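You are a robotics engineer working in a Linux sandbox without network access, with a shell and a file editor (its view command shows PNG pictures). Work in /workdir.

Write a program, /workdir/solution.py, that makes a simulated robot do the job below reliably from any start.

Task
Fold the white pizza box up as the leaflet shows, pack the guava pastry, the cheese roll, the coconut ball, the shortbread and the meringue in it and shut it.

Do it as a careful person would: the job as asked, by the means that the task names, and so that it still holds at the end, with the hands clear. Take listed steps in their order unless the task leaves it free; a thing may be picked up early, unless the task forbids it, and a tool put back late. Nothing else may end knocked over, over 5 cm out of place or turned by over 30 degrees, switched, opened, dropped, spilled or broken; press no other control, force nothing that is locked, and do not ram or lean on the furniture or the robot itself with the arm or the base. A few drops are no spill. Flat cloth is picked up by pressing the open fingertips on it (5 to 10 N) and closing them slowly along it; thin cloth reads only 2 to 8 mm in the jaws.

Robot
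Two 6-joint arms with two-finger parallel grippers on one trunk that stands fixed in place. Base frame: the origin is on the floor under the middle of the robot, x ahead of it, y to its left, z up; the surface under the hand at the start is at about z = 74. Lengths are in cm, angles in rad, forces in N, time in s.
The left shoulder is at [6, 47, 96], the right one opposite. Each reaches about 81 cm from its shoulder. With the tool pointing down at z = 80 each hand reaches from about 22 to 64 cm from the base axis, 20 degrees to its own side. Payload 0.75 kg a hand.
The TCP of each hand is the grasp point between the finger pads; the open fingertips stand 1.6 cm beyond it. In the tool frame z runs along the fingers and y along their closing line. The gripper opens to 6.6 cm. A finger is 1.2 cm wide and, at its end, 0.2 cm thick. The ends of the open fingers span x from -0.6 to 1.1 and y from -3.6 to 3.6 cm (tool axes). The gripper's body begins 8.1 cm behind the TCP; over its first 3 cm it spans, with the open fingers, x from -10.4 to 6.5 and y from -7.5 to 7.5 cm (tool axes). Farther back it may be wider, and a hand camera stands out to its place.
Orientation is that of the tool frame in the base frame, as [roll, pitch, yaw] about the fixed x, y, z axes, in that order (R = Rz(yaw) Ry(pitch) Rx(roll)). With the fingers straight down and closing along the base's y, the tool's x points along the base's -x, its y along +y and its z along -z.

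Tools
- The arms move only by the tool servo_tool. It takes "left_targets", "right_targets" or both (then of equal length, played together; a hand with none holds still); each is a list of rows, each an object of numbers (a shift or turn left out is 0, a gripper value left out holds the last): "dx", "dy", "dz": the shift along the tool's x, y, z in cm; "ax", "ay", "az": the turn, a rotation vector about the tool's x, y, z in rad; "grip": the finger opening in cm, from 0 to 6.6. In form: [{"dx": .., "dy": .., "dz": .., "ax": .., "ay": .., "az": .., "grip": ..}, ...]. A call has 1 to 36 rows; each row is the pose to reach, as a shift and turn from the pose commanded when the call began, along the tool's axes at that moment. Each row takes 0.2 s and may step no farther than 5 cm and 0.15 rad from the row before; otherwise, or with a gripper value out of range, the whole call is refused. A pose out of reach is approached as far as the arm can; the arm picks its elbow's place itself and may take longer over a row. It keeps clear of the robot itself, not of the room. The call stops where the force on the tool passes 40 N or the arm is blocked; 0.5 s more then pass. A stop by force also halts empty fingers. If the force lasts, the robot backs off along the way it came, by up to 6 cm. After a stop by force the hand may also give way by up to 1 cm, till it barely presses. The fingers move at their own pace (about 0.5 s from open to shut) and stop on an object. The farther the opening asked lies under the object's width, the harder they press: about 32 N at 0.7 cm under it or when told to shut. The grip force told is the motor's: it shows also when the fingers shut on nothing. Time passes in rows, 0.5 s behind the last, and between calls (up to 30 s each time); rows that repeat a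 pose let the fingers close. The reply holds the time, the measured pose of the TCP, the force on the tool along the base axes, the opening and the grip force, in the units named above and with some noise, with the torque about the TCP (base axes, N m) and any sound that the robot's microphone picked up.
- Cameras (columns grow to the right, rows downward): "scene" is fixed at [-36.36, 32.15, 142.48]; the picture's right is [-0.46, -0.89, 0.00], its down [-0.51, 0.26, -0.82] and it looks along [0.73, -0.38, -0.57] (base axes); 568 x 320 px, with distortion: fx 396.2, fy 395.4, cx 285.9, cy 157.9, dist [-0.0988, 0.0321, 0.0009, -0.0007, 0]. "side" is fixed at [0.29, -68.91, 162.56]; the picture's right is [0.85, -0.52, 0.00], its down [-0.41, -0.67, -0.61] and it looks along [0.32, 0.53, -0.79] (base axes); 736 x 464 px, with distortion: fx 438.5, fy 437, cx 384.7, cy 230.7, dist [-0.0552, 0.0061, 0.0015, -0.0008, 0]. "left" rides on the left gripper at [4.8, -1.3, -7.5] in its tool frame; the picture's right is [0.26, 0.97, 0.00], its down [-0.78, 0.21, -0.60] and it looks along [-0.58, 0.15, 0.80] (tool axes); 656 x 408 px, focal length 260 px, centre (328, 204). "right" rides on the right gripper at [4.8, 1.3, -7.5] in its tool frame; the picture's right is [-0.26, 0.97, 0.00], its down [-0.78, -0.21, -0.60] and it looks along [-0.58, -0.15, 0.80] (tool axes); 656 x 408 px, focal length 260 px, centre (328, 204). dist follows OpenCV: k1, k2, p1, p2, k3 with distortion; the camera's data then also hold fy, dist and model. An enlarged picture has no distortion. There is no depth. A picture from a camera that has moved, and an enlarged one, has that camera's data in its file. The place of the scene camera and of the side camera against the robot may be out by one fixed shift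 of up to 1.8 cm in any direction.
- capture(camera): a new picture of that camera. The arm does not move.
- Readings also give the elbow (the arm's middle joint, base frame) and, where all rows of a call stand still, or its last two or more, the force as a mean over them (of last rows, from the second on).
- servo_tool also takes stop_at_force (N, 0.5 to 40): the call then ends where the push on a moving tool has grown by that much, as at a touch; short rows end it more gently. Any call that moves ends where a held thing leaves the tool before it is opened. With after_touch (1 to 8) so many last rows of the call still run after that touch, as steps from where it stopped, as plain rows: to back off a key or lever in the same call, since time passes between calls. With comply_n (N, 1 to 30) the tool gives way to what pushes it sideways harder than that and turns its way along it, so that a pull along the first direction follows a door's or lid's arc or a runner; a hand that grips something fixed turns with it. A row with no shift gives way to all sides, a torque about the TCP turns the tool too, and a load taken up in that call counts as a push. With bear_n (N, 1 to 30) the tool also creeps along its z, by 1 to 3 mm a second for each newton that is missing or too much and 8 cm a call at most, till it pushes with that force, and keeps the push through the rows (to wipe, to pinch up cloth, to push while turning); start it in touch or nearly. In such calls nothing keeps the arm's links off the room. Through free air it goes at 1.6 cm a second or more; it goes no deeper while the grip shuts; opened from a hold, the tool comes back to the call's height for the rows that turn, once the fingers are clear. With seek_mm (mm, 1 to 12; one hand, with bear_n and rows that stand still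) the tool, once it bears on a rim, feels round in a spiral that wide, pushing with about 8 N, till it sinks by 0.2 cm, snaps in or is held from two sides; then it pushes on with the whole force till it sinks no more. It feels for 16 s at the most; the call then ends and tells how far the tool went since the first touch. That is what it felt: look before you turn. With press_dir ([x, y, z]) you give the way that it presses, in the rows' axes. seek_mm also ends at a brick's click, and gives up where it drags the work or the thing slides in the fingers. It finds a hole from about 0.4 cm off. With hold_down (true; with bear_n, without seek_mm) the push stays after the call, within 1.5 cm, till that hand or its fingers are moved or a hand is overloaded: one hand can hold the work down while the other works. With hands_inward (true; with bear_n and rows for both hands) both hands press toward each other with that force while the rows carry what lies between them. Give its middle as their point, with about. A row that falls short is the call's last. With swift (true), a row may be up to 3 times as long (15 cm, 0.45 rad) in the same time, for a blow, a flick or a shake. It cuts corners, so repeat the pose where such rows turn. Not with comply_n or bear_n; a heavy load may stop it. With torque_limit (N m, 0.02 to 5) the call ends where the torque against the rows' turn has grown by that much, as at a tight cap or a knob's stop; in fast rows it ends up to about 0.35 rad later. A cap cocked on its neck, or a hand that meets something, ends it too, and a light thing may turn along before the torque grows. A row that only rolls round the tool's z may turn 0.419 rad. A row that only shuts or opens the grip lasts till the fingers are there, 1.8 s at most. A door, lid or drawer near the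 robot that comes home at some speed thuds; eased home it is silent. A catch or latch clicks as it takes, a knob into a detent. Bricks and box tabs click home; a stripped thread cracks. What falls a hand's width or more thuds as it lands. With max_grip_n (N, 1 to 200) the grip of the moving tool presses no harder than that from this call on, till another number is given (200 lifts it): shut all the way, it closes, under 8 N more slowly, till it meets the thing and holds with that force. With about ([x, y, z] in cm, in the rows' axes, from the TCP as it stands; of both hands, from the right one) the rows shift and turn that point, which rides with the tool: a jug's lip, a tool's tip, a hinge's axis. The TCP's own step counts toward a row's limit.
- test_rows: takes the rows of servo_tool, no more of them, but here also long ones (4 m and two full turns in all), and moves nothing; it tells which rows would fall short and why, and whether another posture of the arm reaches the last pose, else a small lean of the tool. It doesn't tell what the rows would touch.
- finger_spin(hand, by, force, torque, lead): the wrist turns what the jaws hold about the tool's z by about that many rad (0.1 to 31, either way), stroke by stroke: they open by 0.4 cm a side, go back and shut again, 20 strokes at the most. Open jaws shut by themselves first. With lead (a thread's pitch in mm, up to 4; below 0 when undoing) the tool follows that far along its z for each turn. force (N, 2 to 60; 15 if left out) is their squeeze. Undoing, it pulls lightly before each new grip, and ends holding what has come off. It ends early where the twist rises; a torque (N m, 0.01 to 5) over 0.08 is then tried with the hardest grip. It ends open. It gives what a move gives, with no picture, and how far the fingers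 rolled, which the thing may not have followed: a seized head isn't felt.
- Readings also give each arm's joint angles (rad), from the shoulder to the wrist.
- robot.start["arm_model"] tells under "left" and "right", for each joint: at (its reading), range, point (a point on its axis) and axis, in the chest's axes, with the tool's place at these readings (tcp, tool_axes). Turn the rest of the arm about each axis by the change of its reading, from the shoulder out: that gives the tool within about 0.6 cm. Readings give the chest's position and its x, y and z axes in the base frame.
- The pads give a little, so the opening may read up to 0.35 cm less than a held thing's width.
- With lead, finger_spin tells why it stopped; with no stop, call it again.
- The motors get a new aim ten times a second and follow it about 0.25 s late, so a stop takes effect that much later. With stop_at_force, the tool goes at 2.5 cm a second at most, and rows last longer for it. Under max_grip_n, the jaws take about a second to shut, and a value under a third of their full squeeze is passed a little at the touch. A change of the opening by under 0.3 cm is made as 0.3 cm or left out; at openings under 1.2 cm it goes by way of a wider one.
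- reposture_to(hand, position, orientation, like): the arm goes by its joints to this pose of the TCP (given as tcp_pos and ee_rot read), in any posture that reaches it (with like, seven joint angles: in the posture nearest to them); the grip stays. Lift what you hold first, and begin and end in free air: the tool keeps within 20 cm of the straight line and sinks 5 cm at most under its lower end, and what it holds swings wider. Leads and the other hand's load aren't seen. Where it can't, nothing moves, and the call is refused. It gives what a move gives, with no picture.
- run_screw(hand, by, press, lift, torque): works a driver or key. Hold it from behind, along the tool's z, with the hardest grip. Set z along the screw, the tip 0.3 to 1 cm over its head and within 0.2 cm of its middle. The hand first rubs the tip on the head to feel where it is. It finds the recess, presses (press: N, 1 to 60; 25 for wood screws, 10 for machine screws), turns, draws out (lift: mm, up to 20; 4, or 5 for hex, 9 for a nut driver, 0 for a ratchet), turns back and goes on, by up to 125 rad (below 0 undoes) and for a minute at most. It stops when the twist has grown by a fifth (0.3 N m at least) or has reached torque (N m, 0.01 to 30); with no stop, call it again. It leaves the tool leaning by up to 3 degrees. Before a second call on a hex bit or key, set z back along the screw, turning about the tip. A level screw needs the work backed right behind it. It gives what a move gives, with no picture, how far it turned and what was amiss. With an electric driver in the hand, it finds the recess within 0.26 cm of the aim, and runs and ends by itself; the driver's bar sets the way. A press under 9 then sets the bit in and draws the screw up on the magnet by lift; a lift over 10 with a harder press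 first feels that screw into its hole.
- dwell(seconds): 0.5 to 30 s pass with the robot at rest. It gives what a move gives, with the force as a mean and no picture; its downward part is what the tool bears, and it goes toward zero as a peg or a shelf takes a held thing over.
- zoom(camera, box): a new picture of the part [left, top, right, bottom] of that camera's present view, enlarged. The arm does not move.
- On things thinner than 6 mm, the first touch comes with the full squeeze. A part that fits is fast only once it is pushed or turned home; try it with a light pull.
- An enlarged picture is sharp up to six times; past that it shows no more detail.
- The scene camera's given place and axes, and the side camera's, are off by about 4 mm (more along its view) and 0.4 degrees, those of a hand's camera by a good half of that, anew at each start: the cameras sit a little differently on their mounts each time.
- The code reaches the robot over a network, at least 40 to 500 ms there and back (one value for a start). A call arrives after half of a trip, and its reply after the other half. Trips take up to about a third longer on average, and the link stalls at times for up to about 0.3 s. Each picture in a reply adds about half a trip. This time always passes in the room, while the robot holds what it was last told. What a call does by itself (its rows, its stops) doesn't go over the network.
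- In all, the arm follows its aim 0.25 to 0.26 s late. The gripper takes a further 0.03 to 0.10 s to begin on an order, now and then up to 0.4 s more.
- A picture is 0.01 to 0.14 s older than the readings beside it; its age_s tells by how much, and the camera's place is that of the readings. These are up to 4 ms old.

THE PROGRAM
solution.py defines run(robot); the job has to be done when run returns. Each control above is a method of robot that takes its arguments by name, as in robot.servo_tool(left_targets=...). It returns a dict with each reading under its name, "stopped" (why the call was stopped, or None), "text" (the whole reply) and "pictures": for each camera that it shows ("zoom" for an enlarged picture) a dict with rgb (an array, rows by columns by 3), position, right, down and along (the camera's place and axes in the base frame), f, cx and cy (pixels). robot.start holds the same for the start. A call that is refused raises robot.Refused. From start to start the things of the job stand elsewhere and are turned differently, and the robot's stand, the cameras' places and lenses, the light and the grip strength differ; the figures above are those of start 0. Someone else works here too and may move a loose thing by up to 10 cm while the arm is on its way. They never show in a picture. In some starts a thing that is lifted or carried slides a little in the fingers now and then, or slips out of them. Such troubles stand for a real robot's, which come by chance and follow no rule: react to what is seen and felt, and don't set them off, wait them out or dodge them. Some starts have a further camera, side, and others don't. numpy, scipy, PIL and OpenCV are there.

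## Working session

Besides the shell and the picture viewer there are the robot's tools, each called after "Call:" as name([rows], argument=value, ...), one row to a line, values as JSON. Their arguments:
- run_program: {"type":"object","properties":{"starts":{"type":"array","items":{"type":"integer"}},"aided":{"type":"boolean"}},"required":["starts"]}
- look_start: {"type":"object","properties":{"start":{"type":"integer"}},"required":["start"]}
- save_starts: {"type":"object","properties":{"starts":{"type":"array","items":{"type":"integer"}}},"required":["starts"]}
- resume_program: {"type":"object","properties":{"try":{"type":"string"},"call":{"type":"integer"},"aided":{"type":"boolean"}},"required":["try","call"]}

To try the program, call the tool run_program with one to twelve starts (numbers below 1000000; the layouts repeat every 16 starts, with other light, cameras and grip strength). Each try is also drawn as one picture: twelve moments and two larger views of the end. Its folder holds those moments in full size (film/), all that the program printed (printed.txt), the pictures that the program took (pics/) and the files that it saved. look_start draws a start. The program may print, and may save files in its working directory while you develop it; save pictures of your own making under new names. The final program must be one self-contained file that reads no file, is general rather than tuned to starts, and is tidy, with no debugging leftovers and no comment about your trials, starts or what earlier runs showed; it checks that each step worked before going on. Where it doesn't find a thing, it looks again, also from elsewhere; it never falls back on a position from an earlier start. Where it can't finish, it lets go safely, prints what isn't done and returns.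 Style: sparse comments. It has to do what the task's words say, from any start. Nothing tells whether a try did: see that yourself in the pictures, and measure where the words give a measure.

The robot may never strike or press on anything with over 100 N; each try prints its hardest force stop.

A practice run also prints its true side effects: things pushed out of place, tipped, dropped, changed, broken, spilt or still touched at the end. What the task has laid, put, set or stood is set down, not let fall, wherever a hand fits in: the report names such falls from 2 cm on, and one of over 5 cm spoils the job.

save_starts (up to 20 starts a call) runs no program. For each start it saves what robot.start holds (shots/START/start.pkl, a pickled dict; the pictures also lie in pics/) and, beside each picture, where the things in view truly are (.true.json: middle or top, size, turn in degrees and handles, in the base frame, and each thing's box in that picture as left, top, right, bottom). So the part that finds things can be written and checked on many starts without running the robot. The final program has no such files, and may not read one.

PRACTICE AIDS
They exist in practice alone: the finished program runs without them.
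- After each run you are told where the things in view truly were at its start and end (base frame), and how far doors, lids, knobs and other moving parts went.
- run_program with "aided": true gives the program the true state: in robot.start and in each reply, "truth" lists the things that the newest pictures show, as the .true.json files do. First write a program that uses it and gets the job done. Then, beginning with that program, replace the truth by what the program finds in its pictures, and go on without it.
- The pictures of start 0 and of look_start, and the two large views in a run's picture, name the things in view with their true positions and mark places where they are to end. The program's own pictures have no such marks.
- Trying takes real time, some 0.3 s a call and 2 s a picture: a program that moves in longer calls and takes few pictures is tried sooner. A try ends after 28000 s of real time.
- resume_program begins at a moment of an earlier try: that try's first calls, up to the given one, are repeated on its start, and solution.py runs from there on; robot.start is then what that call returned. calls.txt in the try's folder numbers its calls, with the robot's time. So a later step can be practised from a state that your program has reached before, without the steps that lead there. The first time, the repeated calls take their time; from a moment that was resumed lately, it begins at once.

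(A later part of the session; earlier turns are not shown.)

```bash
cd /workdir; ls; wc -l dev/*.py exp/*.py
```

```text
all_scene.png
dev
exp
pics
runs
shots
solution.py
start0
v.png
    20 dev/an1.py
    38 dev/an2.py
    19 dev/an3.py
     9 dev/an4.py
   116 dev/arm.py
    29 dev/base0.py
   112 dev/dbg.py
    42 dev/fingerfit.py
    37 dev/fit0.py
   218 dev/fold.py
   243 dev/hands.py
    20 dev/lay.py
   192 dev/model.py
   298 dev/rig.py
    93 dev/roll.py
    49 dev/scene.py
    16 dev/sheet.py
   139 dev/sim.py
    23 dev/tracing.py
    29 dev/util.py
    27 exp/crush.py
    20 exp/ear.py
    13 exp/find.py
    16 exp/hold.py
    36 exp/ideal.py
    21 exp/pry2.py
    28 exp/pry3.py
    16 exp/reach.py
    19 exp/relook.py
    28 exp/roll.py
    28 exp/roll2.py
    29 exp/roll3.py
    31 exp/roll4.py
     8 exp/t1.py
     7 exp/t10.py
    12 exp/t2.py
     8 exp/t3.py
    16 exp/t4.py
    13 exp/t5.py
     9 exp/t6.py
     8 exp/t7.py
     8 exp/t8.py
    20 exp/t9.py
  2163 total
```

```bash
cd /workdir; cat dev/model.py dev/arm.py
```

```text
import numpy as np
import cv2
from scipy.spatial.transform import Rotation as Rot

THICK = 0.28
UP = np.array([0.0, 0.0, 1.0])


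def rv(v):
    return Rot.from_rotvec(v).as_matrix()


def rvec(R):
    return Rot.from_matrix(R).as_rotvec()


def frame(R=np.eye(3), p=(0, 0, 0)):
    T = np.eye(4)
    T[:3, :3], T[:3, 3] = R, p
    return T


def apply(T, P):
    return np.asarray(P, float) @ T[:3, :3].T + T[:3, 3]


def turn_about(point, vec):
    R = rv(vec)
    return frame(R, np.asarray(point, float) - R @ np.asarray(point, float))


def both(half):
    return half + [(-x, y) for x, y in half[::-1]]


def make_panels():
    """name: (parent, point on the crease, way the panel lies from it, flat outline)"""
    p = {
        'base': (None, (0, 0), (0, 1), both([(11.15, -9.65), (11.15, 9.65)])),
        'front': ('base', (0, 9.65), (0, 1), both([(11.25, 9.65), (11.25, 14.45)])),
        'top': ('front', (0, 14.45), (0, 1), both([(10.87, 14.45), (10.85, 15.14)])),
        'inner': ('top', (0, 15.14), (0, 1), both([(10.85, 15.14), (10.55, 19.72)])),
        'back': ('base', (0, -9.65), (0, -1), both([(11.15, -14.45), (11.15, -9.65)])),
        'lid': ('back', (0, -14.45), (0, -1), both([(10.7, -32.78), (10.7, -14.45)])),
        'flap': ('lid', (0, -32.78), (0, -1), both([(9.03, -36.9), (10.22, -32.78)])),
    }
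    wing = [(10.7, -32.22), (14.7, -30.7), (14.7, -19.55), (13.95, -18.0), (13.1, -16.75),
            (12.25, -15.85), (11.45, -15.3), (10.7, -15.12)]
    front_ear = [(11.45, 9.32), (15.73, 9.32), (15.73, 13.27), (14.7, 15.3), (11.45, 15.3)]
    back_ear = [(11.45, -14.95), (14.75, -14.95), (15.73, -12.95), (15.73, -9.32), (11.45, -9.32)]
    side = [(11.15, -9.38), (15.95, -9.38), (15.95, 9.38), (11.15, 9.38)]
    for s, n in ((1, '+'), (-1, '-')):
        def put(poly):
            return [(s * x, y) for x, y in poly[::s]]
        p['side' + n] = ('base', (s * 11.15, 0), (s, 0), put(side))
        p['fear' + n] = ('side' + n, (s * 13.6, 9.32), (0, 1), put(front_ear))
        p['bear' + n] = ('side' + n, (s * 13.6, -9.32), (0, -1), put(back_ear))
        p['wing' + n] = ('lid', (s * 10.65, -23.6), (s, 0), put(wing))
    return p


PANELS = make_panels()
SLOTS = [[(s * x, y) for x, y in [(4.34, 8.75), (4.34, 9.2), (7.96, 9.2), (7.96, 8.75)][::s]]
         for s in (1, -1)]


def panel_frames(folds):
    """Where each panel's flat coordinates lie in the box frame, for folds in degrees."""
    F = {'base': frame(p=(0, 0, THICK / 2))}
    for name, (parent, point, way, _) in PANELS.items():
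        if parent:
            axis = np.array([way[1], -way[0], 0.0]) * np.radians(folds.get(name, 0.0))
            F[name] = F[parent] @ turn_about((*point, 0), axis)
    return F


def make_prisms():
    out = {}
    for name, (_, _, _, poly) in PANELS.items():
        a = np.array(poly)
        d = np.roll(a, -1, 0) - a
        n = np.c_[d[:, 1], -d[:, 0], 0 * d[:, 0]] / np.linalg.norm(d, axis=1)[:, None]
        out[name] = (np.vstack([UP, -UP, n]), np.r_[THICK / 2, THICK / 2, (n[:, :2] * a).sum(1)])
    return out


PRISMS = make_prisms()


def cast(F, eye, rays):
    """Depth, panel number and face normal where each ray meets the box."""
    depth = np.full(len(rays), np.inf)
    which = np.full(len(rays), -1)
    face = np.zeros(len(rays), int)
    normal = np.zeros((len(rays), 3))
    for k, (name, (n, d)) in enumerate(PRISMS.items()):
        n = n @ F[name][:3, :3].T
        gap = d + n @ (F[name][:3, 3] - eye)
        rate = rays @ n.T
        t = gap / np.where(abs(rate) < 1e-9, 1e-9, rate)
        entry = np.where(rate < 0, t, -np.inf)
        near, far = entry.max(1), np.where(rate >= 0, t, np.inf).min(1)
        hit = (near < far) & (near > 0) & (near < depth)
        depth[hit], which[hit], face[hit] = near[hit], k, entry.argmax(1)[hit]
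        normal[hit] = n[face[hit]]
    return depth, which, face, normal


def make_samples(step=0.45):
    names, pts, outs, slot = [], [], [], []
    polys = [(n, v[3], False) for n, v in PANELS.items()] + [('base', s, True) for s in SLOTS]
    for name, poly, is_slot in polys:
        a = np.array(poly)
        for p, q in zip(a, np.roll(a, -1, 0)):
            length = np.linalg.norm(q - p)
            n = max(1, int(length / step))
            for u in (np.arange(n) + 0.5) / n:
                names.append(name)
                pts.append([*(p + u * (q - p)), 0])
                outs.append([(q - p)[1] / length, -(q - p)[0] / length, 0])
                slot.append(is_slot)
    index = np.array([list(PANELS).index(n) for n in names])
    return index, np.array(pts), np.array(outs), np.array(slot)


S_PANEL, S_POINT, S_OUT, S_SLOT = make_samples()


class View:
    """A picture with its camera; pose is the camera's frame (right, down, along)."""

    def __init__(self, pic):
        self.rgb = np.asarray(pic['rgb'])
        self.h, self.w = self.rgb.shape[:2]
        self.K = np.array([[pic['f'], 0, pic['cx'] - 0.5],
                           [0, pic.get('fy', pic['f']), pic['cy'] - 0.5], [0, 0, 1.0]])
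        self.dist = np.array(pic['dist'] if pic.get('dist') is not None else np.zeros(5), float)
        axes = np.c_[pic['right'], pic['down'], pic['along']]
        self.pose = frame(Rot.from_matrix(axes).as_matrix(), pic['position'])

    def project(self, pose, P):
        Q = (np.asarray(P, float) - pose[:3, 3]) @ pose[:3, :3]
        z = np.maximum(Q[..., 2], 1e-3)
        x, y = Q[..., 0] / z, Q[..., 1] / z
        k1, k2, p1, p2, k3 = self.dist
        r = np.minimum(x * x + y * y, 2.0)
        g = 1 + r * (k1 + r * (k2 + r * k3))
        x, y = x * g + 2 * p1 * x * y + p2 * (r + 2 * x * x), y * g + p1 * (r + 2 * y * y) + 2 * p2 * x * y
        return np.stack([self.K[0, 2] + self.K[0, 0] * x, self.K[1, 2] + self.K[1, 1] * y], -1)

    def rays(self, pose, uv):
        xy = cv2.undistortPoints(np.asarray(uv, float).reshape(-1, 1, 2), self.K, self.dist)[:, 0]
        d = np.c_[xy, np.ones(len(xy))] @ pose[:3, :3].T
        return d / np.linalg.norm(d, axis=1)[:, None]

    def inside(self, uv, margin=2):
        return ((uv[..., 0] >= margin) & (uv[..., 0] < self.w - 1 - margin)
                & (uv[..., 1] >= margin) & (uv[..., 1] < self.h - 1 - margin))


def place_samples(F, index, local):
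    M = np.array([F[n] for n in PANELS])[index]
    return np.einsum('nij,nj->ni', M[:, :3, :3], local) + M[:, :3, 3]


def visible_edges(view, pose, folds):
    """Edge points of the faces that the camera sees: panel, flat place, pixel, normal, kind."""
    F = panel_frames(folds)
    eye = pose[:3, 3]
    facing = np.array([np.sign((eye - F[n][:3, 3]) @ F[n][:3, 2]) for n in PANELS])
    local = S_POINT + np.outer(facing[S_PANEL], UP) * THICK / 2
    P = place_samples(F, S_PANEL, local)
    uv = view.project(pose, P)
    along = view.project(pose, place_samples(F, S_PANEL, local + 0.05 * np.cross(UP, S_OUT))) - uv
    out = view.project(pose, place_samples(F, S_PANEL, local + 0.05 * S_OUT)) - uv
    n = np.c_[along[:, 1], -along[:, 0]] / (np.linalg.norm(along, axis=1)[:, None] + 1e-9)
    n *= np.sign((n * out).sum(1))[:, None]
    keep = np.flatnonzero(view.inside(uv) & ((P - eye) @ pose[:3, 2] > 2))
    if not len(keep):
        return S_PANEL[keep], local[keep], uv[keep], n[keep], keep
    _, which, face, normal = cast(F, eye, view.rays(pose, uv[keep] - 1.2 * n[keep]))
    d1, _, face1, normal1 = cast(F, eye, view.rays(pose, uv[keep] + 1.2 * n[keep]))
    d2, _, _, _ = cast(F, eye, view.rays(pose, uv[keep] + (2 + view.K[0, 0] * THICK / np.linalg.norm(P[keep] - eye, axis=1))[:, None] * n[keep]))
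    own = (which == S_PANEL[keep]) & (face < 2)
    behind = d1 - np.linalg.norm(P[keep] - eye, axis=1)
    free = np.isinf(d1) | ((face1 >= 2) & np.isinf(d2)) | S_SLOT[keep]
    step = (behind > 1.0) | (face1 >= 2)
    bend = (normal * normal1).sum(1) < 0.8
    kind = np.where(free, 0, np.where(step, 1, np.where(bend, 2, -1)))
    ok = own & (kind >= 0)
    keep = keep[ok]
    return S_PANEL[keep], local[keep], uv[keep], n[keep], kind[ok]
from model import *

TABLE = 74.0
TIP = np.array([0.3, 0.0, 1.6])
DOWN = np.diag([-1.0, 1.0, -1.0])
JOINTS = [0, 1, 3, 4, 5, 6]
STIFFNESS = 100 * np.array([74.0, 230, 222, 47, 170, 10])
MOUNT = {'left': frame(rv([-0.543, -0.418, 1.264]), [4.76, -1.258, -7.504]),
         'right': frame(rv([-0.448, -0.582, 1.760]), [4.775, 1.262, -7.464])}


def inv(T):
    return frame(T[:3, :3].T, -T[:3, :3].T @ T[:3, 3])


def gap(A, B):
    """Shift and turn that take pose A to pose B, in the outer frame's axes."""
    return np.r_[B[:3, 3] - A[:3, 3], rvec(B[:3, :3] @ A[:3, :3].T)]


def nudge(T, d):
    return frame(rv(d[3:]) @ T[:3, :3], T[:3, 3] + d[:3])


class Arm:
    """Kinematics of one arm. Poses are those of the point between the fingertips."""

    def __init__(self, side, start):
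        m = start['arm_model'][side]
        chest = frame(np.array(start['chest axes']).T, start['chest position'])
        self.side = side
        self.at = np.array(m['at'])[JOINTS]
        self.range = np.array(m['range'])[JOINTS]
        self.point = apply(chest, np.array(m['point'])[JOINTS])
        self.axis = np.array(m['axis'])[JOINTS] @ chest[:3, :3].T
        self.axis /= np.linalg.norm(self.axis, axis=1)[:, None]
        self.cross = [np.cross(np.eye(3), a) for a in self.axis]
        self.home = chest @ frame(Rot.from_matrix(np.array(m['tool_axes']).T).as_matrix(), m['tcp'])
        self.cal = np.zeros(15)
        self.band = np.radians([0.2, 0.55, 0.5, 0.25, 0.2, 0.35])
        self.bias = np.zeros(6)
        self.doubt = np.tile(np.diag(np.radians([0.4, 0.15]) ** 2), (6, 1, 1))
        self.read(start)
        self.settle()
        self.grip = self.opening

    def settle(self):
        """Take the reading as the command, as the robot does after a stop."""
        self.aim, self.sent = self.q.copy(), self.chain(self.q)[0]
        self.way, self.push, self.led = np.zeros(6), np.zeros(6), np.zeros(6)
        self.doubt[:, 0, 0] += np.radians(0.4) ** 2

    def lead(self, q, push):
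        """How far the joints' commands must lie ahead for a force and torque at the tips."""
        if not push.any():
            return np.zeros(6)
        T, J, _ = self.chain(q)
        return J.T @ np.r_[push[:3], push[3:] + np.cross(T[:3, :3] @ TIP, push[:3])] / STIFFNESS

    def chain(self, q):
        R, p = np.eye(3), np.zeros(3)
        axes, points = np.zeros((6, 3)), np.zeros((6, 3))
        for i, a in enumerate(q - self.at):
            axes[i], points[i] = R @ self.axis[i], R @ self.point[i] + p
            K = self.cross[i]
            R = R @ (np.eye(3) + np.sin(a) * K + (1 - np.cos(a)) * K @ K)
            p = points[i] - R @ self.point[i]
        T = frame(R, p) @ self.home
        return T, np.vstack([np.cross(axes, T[:3, 3] - points).T, axes.T]), points

    def invert(self, T, q, steps=12):
        for _ in range(steps):
            now, J, _ = self.chain(q)
            e = gap(now, T) * [1, 1, 1, 20, 20, 20]
            if e @ e < 1e-5:
                break
            J = J * np.array([1, 1, 1, 20, 20, 20])[:, None]
            step = np.linalg.solve(J.T @ J + 0.05 * np.eye(6), J.T @ e)
            q = q + step / max(1.0, abs(step).max() / 0.4)
        return q, np.linalg.norm(e)

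    def read(self, reply):
        s = self.side
        T = frame(Rot.from_euler('xyz', reply[s + '_ee_rot']).as_matrix(), reply[s + '_tcp_pos'])
        joints = np.array(reply[s + '_joint angles'])[JOINTS]
        self.q = (joints + self.invert(T, joints)[0]) / 2
        self.opening = reply[s + '_opening']
        self.force = np.array(reply[s + '_wrist_force'])

    def tool(self, q, cal=None):
        cal = self.cal if cal is None else cal
        return frame(p=cal[12:]) @ self.chain(q + cal[:6])[0]

    def camera(self, cal=None):
        cal = self.cal if cal is None else cal
        return self.tool(self.q, cal) @ nudge(MOUNT[self.side], np.r_[cal[6:9], cal[9:12]])

    def pose(self, q=None):
        return self.tool(self.q if q is None else q) @ frame(p=TIP)

    def solve(self, T, q, steps=12):
        q, miss = self.invert(frame(p=-self.cal[12:]) @ T @ frame(p=-TIP), q + self.cal[:6], steps)
        return q - self.cal[:6], miss

    def allows(self, q):
        return bool((q > self.range[:, 0] + 0.04).all() and (q < self.range[:, 1] - 0.04).all() and q[2] > 0.36 and q[4] > 0.17)

    def posture(self, T):
        """Joint angles for a pose with the elbow up and the wrist not flipped, or None."""
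        wrist = T[:3, 3] - 21.6 * T[:3, 2] - self.point[1]
        swing = np.arctan2(wrist[1], wrist[0]) * np.sign(self.axis[0][2])
        q = np.array([swing, 0.3, 1.3, 0.0, 1.5, 0.0])
        q[5] = rvec(self.pose(q)[:3, :3].T @ T[:3, :3])[2]
        q, miss = self.solve(T, q, 40)
        q[5] = (q[5] + np.pi) % (2 * np.pi) - np.pi
        return q if miss < 0.1 and self.allows(q) else None
```

```bash
cd /workdir; cat dev/rig.py dev/scene.py
```

```text
from arm import *
import time

FOLDS = [n for n in PANELS if n != 'base']
CAL = {'right': slice(0, 15), 'left': slice(15, 30)}
CAM = {'scene': slice(30, 36), 'side': slice(36, 42)}
BOX, FOLD = slice(42, 45), slice(45, 45 + len(FOLDS))


def sample(img, uv):
    uv = uv.astype(np.float32)
    return cv2.remap(img, uv[..., 0], uv[..., 1], cv2.INTER_LINEAR, borderMode=cv2.BORDER_REPLICATE)


def finger_edges(opening):
    rows = []
    a, b = np.array([0.8, opening / 2 + 0.015, 1.6]), np.array([-0.21, opening / 2 + 0.015, 1.6])
    for s in (1, -1):
        for p, d, u in ((a, b - a, np.linspace(0.25, 0.75, 6)),
                        (b, [-1.747, 0.471, -5], np.linspace(0.08, 0.85, 14)),
                        (a + [0, 0.15, 0], [0.989, 2.234, -5], np.linspace(0.08, 0.6, 12))):
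            rows.append(np.c_[p + np.outer(u, d), np.tile(d, (len(u), 1))] * [1, s, 1, 1, s, 1])
    return np.vstack(rows)


def finger_mask(view, mount, opening):
    mask = np.zeros((view.h, view.w), np.uint8)
    for s in (1, -1):
        pts = [(x, s * (opening / 2 + y), z) for z, xs, ys in
               ((1.6, (-0.21, 0.8), (0, 0.2)), (-3.0, (-1.85, 1.75), (0.4, 2.3)),
                (-5.0, (-2.7, 2.5), (0.6, 3.1)), (-7.5, (-2.7, 2.0), (0.6, 3.1)))
               for x in xs for y in ys]
        uv = np.clip(view.project(mount, pts), -3000, 3000)
        cv2.fillConvexPoly(mask, cv2.convexHull(uv.astype(np.int32)), 1)
    return cv2.dilate(mask, np.ones((7, 7), np.uint8))


class Edges:
    """Edge strengths of a picture along given normals."""

    def __init__(self, view, mask=None):
        rgb = cv2.GaussianBlur(view.rgb.astype(np.float32), (0, 0), 0.7)
        white = rgb.min(2)
        top = np.percentile(white, 98)
        self.view = view
        self.white = (white / top).astype(np.float32)
        self.hidden = (np.zeros_like(white) if mask is None else mask).astype(np.float32)
        dark = (rgb.max(2) < 0.3 * top).astype(np.uint8)
        dark = cv2.morphologyEx(dark, cv2.MORPH_OPEN, np.ones((7, 7), np.uint8))
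        self.hidden = np.maximum(self.hidden, cv2.dilate(dark, np.ones((3, 3), np.uint8)))

    def profile(self, uv, n, kind, reach):
        s = np.arange(-reach - 2, reach + 2.01, 0.5)
        pts = uv[:, None] + s[None, :, None] * n[:, None]
        w = sample(self.white, pts)
        inner, outer = w[:, 2:-6], w[:, 6:-2]
        g = (inner - outer) / np.maximum(np.maximum(inner, outer), 0.4)
        g = np.where(kind[:, None] == 0, g, abs(g) * 2)
        seen = (sample(self.hidden, pts[:, 4:-4]) < 0.1) & self.view.inside(pts[:, 4:-4])
        return s[4:-4], np.where(seen & (w[:, :-8] > 0.3), np.minimum(g, 0.35) + 0.05 * g, 0), seen

    def match(self, uv, n, kind, reach):
        s, g, seen = self.profile(uv, n, kind, reach)
        k = np.clip((g * np.exp(-0.5 * (s / reach) ** 2)).argmax(1), 1, len(s) - 2)
        r = np.arange(len(k))
        wide = sample(self.white, uv[:, None] + (s[k][:, None] + np.arange(-2.5, 2.6, 0.5))[..., None] * n[:, None])
        slope = wide[:, :-1] - wide[:, 1:]
        slope = np.maximum(slope * np.sign(slope[:, 3:7].sum(1))[:, None], 0) ** 2 + 1e-9
        off = s[k] + slope @ np.arange(-2.25, 2.3, 0.5) / slope.sum(1)
        return off, g[r, k] > 0.08, seen[:, len(s) // 2]


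class Rig:
    def __init__(self, robot):
        self.robot = robot
        self.arms = {s: Arm(s, robot.start) for s in CAL}
        self.x = np.zeros(FOLD.stop)
        arm = [0.02, 0.01, 0.01, 0.06, 0.06, 0.06] + [0.2] * 3 + [0.004] * 3
        self.P = np.diag(np.square(arm + [0.01, 0.01, 0.3] + arm + [1.0, 1.0, 0.3]
                                   + ([1.5] * 3 + [0.008] * 3) * 2 + [1.5, 1.5, 0.05] + [0.1] * len(FOLDS)))
        self.reply = robot.start

    def box(self, x=None):
        bx, by, turn = (self.x if x is None else x)[BOX]
        return frame(rv([0, 0, turn]), [bx, by, TABLE])

    @property
    def folds(self):
        return dict(zip(FOLDS, self.x[FOLD]))

    def expect(self, name, angle, spread):
        i = FOLD.start + FOLDS.index(name)
        self.x[i] = angle
        self.P[i, :] = self.P[:, i] = 0
        self.P[i, i] = spread ** 2

    def loosen(self, shift, turn):
        self.P[BOX, BOX] += np.diag([shift, shift, turn]) ** 2

    def store(self, x, P):
        self.x, self.P = x, (P + P.T) / 2
        for s, arm in self.arms.items():
            arm.cal = x[CAL[s]]

    def eye(self, camera, view, x):
        if camera in CAL:
            return inv(self.box(x)) @ self.arms[camera].camera(x[CAL[camera]])
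        return inv(self.box(x)) @ nudge(view.pose, x[CAM[camera]])

    def picture(self, camera):
        return View(self.robot.capture(camera=camera)['pictures'][camera])

    def hidden(self, camera, view):
        if camera not in CAL:
            return np.zeros((view.h, view.w), np.uint8)
        arm = self.arms[camera]
        return finger_mask(view, nudge(MOUNT[camera], arm.cal[6:12]), arm.opening)

    def fit_mount(self, side, view):
        arm, part = self.arms[side], slice(CAL[side].start + 6, CAL[side].start + 12)
        E = finger_edges(arm.opening)
        value = cv2.GaussianBlur(view.rgb.astype(np.float32).max(2), (0, 0), 0.6)
        d, prior = self.x[part].copy(), np.linalg.inv(self.P[part, part])
        for reach in (16, 8, 4, 3):
            def pixels(d, pts=E[:, :3]):
                return view.project(nudge(MOUNT[side], d), pts)
            uv = pixels(d)
            t = pixels(d, E[:, :3] + 0.01 * E[:, 3:]) - uv
            n = np.c_[t[:, 1], -t[:, 0]] / np.linalg.norm(t, axis=1)[:, None]
            core = np.repeat(pixels(d, [[0, s * (arm.opening / 2 + 0.5), -1] for s in (1, -1)]), len(E) // 2, 0)
            n *= np.sign(((uv - core) * n).sum(1))[:, None]
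            s = np.arange(-reach - 1, reach + 1.01, 0.25)
            p = sample(value, uv[:, None] + s[None, :, None] * n[:, None])
            g = np.where(p[:, :-8] < 110, p[:, 8:] - p[:, :-8], 0)
            ok = (g.max(1) > 30) & view.inside(uv)
            target = uv + s[4:-4][g.argmax(1)][:, None] * n
            for _ in range(3):
                e = ((pixels(d) - target) * n).sum(1)
                J = np.stack([((pixels(d + h) - pixels(d)) * n).sum(1) / 1e-4 for h in 1e-4 * np.eye(6)], 1)
                scale = max(0.6, reach / 5)
                w = ok / (scale ** 2 + e ** 2) * 0.3
                H = J.T @ (J * w[:, None]) + prior
                d = d - np.linalg.solve(H, J.T @ (w * e) + prior @ (d - self.x[part]))
        if (ok & (abs(e) < 1)).sum() < 30:
            return False
        self.x[part] = d
        self.P[part, part] = np.linalg.inv(H) + np.diag([0.03] * 3 + [0.0] * 3) ** 2
        self.store(self.x, self.P)
        return True

    def fit(self, camera, view, guess, reaches):
        """Fit the box to one picture; gives the new state, its covariance and the match."""
        edges = Edges(view, self.hidden(camera, view))
        pose0, folds0 = self.eye(camera, view, self.x), guess[FOLD]
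        m = 6 + len(FOLDS)
        G = np.zeros((m, len(self.x)))
        G[6:, FOLD] = np.eye(len(FOLDS))
        for i in np.r_[CAL.get(camera) or CAM[camera], BOX]:
            x = self.x.copy()
            x[i] += 1e-5
            G[:6, i] = gap(pose0, self.eye(camera, view, x)) / 1e-5
        S = G @ self.P @ G.T + np.diag([0.04] * 3 + [0.0015] * 3 + [0.3] * len(FOLDS)) ** 2
        prior = np.linalg.inv(S)
        y = np.r_[gap(pose0, self.eye(camera, view, guess)), 0 * folds0]
        free = list(range(6)) + [i for i in range(6, m) if S[i, i] > 0.5]

        def unpack(y):
            return nudge(pose0, y[:6]), dict(zip(FOLDS, folds0 + y[6:]))

        for reach in reaches:
            index, local, uv, n, kind = visible_edges(view, *unpack(y))
            if len(index) < 10:
                return None
            off, found, seen = edges.match(uv, n, kind, reach)
            target = uv + off[:, None] * n

            def misfit(y):
                pose, folds = unpack(y)
                return ((view.project(pose, place_samples(panel_frames(folds), index, local)) - target) * n).sum(1)

            e = misfit(y)
            J = np.zeros((len(e), m))
            for i in free:
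                J[:, i] = (misfit(y + 1e-4 * np.eye(m)[i]) - e) / 1e-4
            scale, step = max(0.7, reach / 4), np.zeros(m)
            for _ in range(5):
                w = found * np.where(kind == 0, 0.3, 0.15) / (1 + ((e + J @ step) / scale) ** 2) ** 2 / scale ** 2
                H = J.T @ (J * w[:, None]) + prior
                step = -np.linalg.solve(H, J.T @ (w * e) + prior @ y)
            y, e = y + step, e + J @ step
        gain = self.P @ G.T @ prior
        good = found & (abs(e) < 1.5)
        outline = seen & (kind == 0)
        missed, there = (np.bincount(index[k], minlength=len(PANELS)) for k in (outline & ~good, outline))
        return dict(missing=[list(PANELS)[i] for i in np.argsort(-missed) if i and missed[i] > max(5, 0.45 * there[i])],
                    x=np.r_[self.x[:FOLD.start], folds0] + gain @ y, P=self.P - gain @ (S - np.linalg.inv(H)) @ gain.T,
                    score=good.sum() - 1.5 * (seen & ~good).sum() - y @ prior @ y / 2,
                    count=int(good.sum()), share=(good & outline).sum() / max(1, outline.sum()),
                    surprise=float(y @ prior @ y), pose=unpack(y)[0], folds=unpack(y)[1])

    def plan(self, arm, path, speed=2.5, spin=0.11):
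        """Rows of joint angles, opening and push through (pose, opening[, push]) points."""
        rows, q, last, grip, push = [], arm.aim, arm.pose(arm.aim), arm.grip, arm.push
        for T, opening, *more in path:
            d = gap(last, T)
            load = more[0] if more else np.zeros(6)
            opening = grip if opening is None else opening
            n = max(1, int(np.ceil(max(np.linalg.norm(d[:3]) / speed, np.linalg.norm(d[3:]) / spin,
                                       np.linalg.norm((load - push)[:3]) / 7) - 0.01)))
            u0 = 0.0
            for end in np.arange(1, n + 1) / n:
                while u0 < end:
                    u = end
                    ahead, miss = arm.solve(nudge(last, d * u), q)
                    parts = np.ceil(abs(ahead - q).max() / (1.6 * spin))
                    if parts > 1:
                        u = u0 + (end - u0) / parts
                        ahead, miss = arm.solve(nudge(last, d * u), q)
                    if miss > 0.1 or not arm.allows(ahead) or len(rows) > 400:
                        raise OutOfReach(f'{arm.side} hand: {T[:3, 3].round(1)}')
                    q, u0 = ahead, u
                    rows.append((q, grip + (opening - grip) * u, push + (load - push) * u))
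            last, grip, push = T, opening, load
        return rows

    def send(self, plans, **options):
        """Play joint rows, leading each joint by its friction band and by the push wanted."""
        total = max(len(p) for p in plans.values())
        for first in range(0, total, 34):
            targets, last = {}, {}
            for side, rows in plans.items():
                arm, out, before = self.arms[side], [], np.eye(4)
                for k in range(first, min(first + 34, total)):
                    q, grip, push = rows[min(k, len(rows) - 1)]
                    lead = arm.lead(q, push)
                    arm.way = np.clip(arm.way + (q + lead - arm.aim - arm.led) / np.radians(0.15), -1, 1)
                    T = arm.chain(q + lead + arm.bias + arm.band * arm.way)[0]
                    arm.aim, arm.grip, arm.push, arm.led = q, grip, push, lead
                    d = gap(np.eye(4), inv(arm.sent) @ T)
                    step = gap(before, frame(rv(d[3:]), d[:3]))
                    step /= max(1.0, np.linalg.norm(step[:3]) / 4.9, np.linalg.norm(step[3:]) / 0.147)
                    before = nudge(before, step)
                    d, T = gap(np.eye(4), before), arm.sent @ before
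                    out.append(dict(zip(('dx', 'dy', 'dz', 'ax', 'ay', 'az', 'grip'),
                                        map(float, [*d, np.clip(grip, 0, 6.6)]))))
                targets[side + '_targets'], last[side] = out + out[-1:], T
            self.reply = self.robot.servo_tool(**targets, **options)
            for side, arm in self.arms.items():
                arm.read(self.reply)
                arm.sent = last.get(side, arm.sent)
            if self.reply['stopped'] or 'out of reach' in self.reply['text']:
                for side in plans:
                    self.arms[side].settle()
                return False
        return True

    def move(self, side, path, speed=2.5, spin=0.11, **options):
        return self.send({side: self.plan(self.arms[side], path, speed, spin)}, **options)

    def route(self, side, poses, opening=None):
        """Straight lines through free air, the wrist turning within its range."""
        arm = self.arms[side]
        path, q = [], arm.aim
        for T in poses:
            goal = arm.posture(T)
            if goal is None:
                raise OutOfReach(f'{side} hand: {T[:3, 3].round(1)}')
            p0 = arm.pose(q)[:3, 3]
            n = int(abs(goal - q)[3:].max() / 0.5) + 1
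            for u in np.arange(1, n + 1) / n:
                path.append((frame(arm.pose(q + u * (goal - q))[:3, :3], p0 + u * (T[:3, 3] - p0)), opening))
            q = goal
        return path

    def travel(self, side, poses, opening=None, speed=3.8):
        ok = self.move(side, self.route(side, poses, opening), speed, 0.125)
        if ok:
            self.learn(side)
        return ok

    def learn(self, side):
        """In free air, what is left between aim and reading is the servo's own error."""
        arm = self.arms[side]
        for j in range(6):
            h = np.array([1.0, arm.way[j]])
            P = arm.doubt[j] + np.diag(np.radians([0.08, 0.02]) ** 2)
            gain = P @ h / (h @ P @ h + np.radians(0.12) ** 2)
            arm.bias[j], arm.band[j] = [arm.bias[j], arm.band[j]] + gain * (arm.aim[j] - arm.q[j])
            arm.doubt[j] = P - np.outer(gain, h @ P)
        arm.band = np.clip(arm.band, 0.001, 0.02)

    def error(self, side):
        arm = self.arms[side]
        return gap(arm.pose(arm.aim), arm.pose())


class OutOfReach(Exception):
    pass
from rig import *

CELL = 0.5
GRID = np.stack(np.meshgrid(np.arange(5, 90, CELL), np.arange(-100, 60, CELL), indexing='ij'), -1)


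def balanced(view):
    """The picture scaled so that the white card reads 1 in each colour."""
    rgb = cv2.GaussianBlur(view.rgb.astype(np.float32), (0, 0), 1.0)
    low = rgb.min(2)
    bright = (low > np.percentile(low, 90)) & (low < 250)
    return rgb / np.maximum(np.median(rgb[bright], 0) if bright.sum() > 500 else np.full(3, 255.0), 60)


def surfaces(view):
    """Masks of white card and of the bare teal table."""
    r, g, b = np.moveaxis(balanced(view), 2, 0)
    low, high = np.minimum(np.minimum(r, g), b), np.maximum(np.maximum(r, g), b)
    return (low > 0.55) & (low > 0.82 * high), (g > 0.17) & (r < 0.8 * g) & (b < 1.16 * g) & (b > 0.75 * g)


def on_table(view, pose, masks, z=TABLE):
    """Picture masks laid out on the table's grid."""
    P = np.dstack([GRID, np.full(GRID.shape[:2], z)])
    uv = view.project(pose, P)
    seen = view.inside(uv) & ((P - pose[:3, 3]) @ pose[:3, 2] > 3)
    return [seen & (sample(m.astype(np.float32), uv) > 0.5) for m in masks]


def locate(rig, camera, view, turns):
    """Best place and turn for the box's outline in one picture, and how well it matches."""
    pose, box = rig.box() @ rig.eye(camera, view, rig.x), rig.box()
    white, _ = surfaces(view)
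    free = ~rig.hidden(camera, view).astype(bool)
    white, free = on_table(view, pose, [white & free, free])
    vote = np.pad(np.where(white, 1.0, -1.0) * free, 100).astype(np.float32)
    F, eye, best = panel_frames(rig.folds), pose[:3, 3], (-np.inf,)
    for turn in turns:
        shape = np.zeros((201, 201), np.uint8)
        for name, (_, _, _, poly) in PANELS.items():
            P = apply(box @ frame(rv(UP * turn)) @ F[name], np.c_[poly, np.zeros(len(poly))])
            P = eye + (P - eye) * ((eye[2] - TABLE) / np.maximum(eye[2] - P[:, 2:], 3))
            cv2.fillPoly(shape, [np.round((P - box[:3, 3])[:, 1::-1] / CELL + 100).astype(np.int32)], 1)
        outer, inner = (cv2.morphologyEx(shape, op, np.ones((7, 7), np.uint8)) for op in (cv2.MORPH_DILATE, cv2.MORPH_ERODE))
        weight = (0.3 * shape + 2.0 * shape - inner - outer).astype(np.float32)
        score = cv2.matchTemplate(vote, weight, cv2.TM_CCORR) * (GRID[..., 0] < 60)
        i = np.unravel_index(score.argmax(), score.shape)
        best = max(best, (score[i] * CELL ** 2, *GRID[i], rig.x[BOX][2] + turn))
    return np.array(best[1:]), best[0]
```

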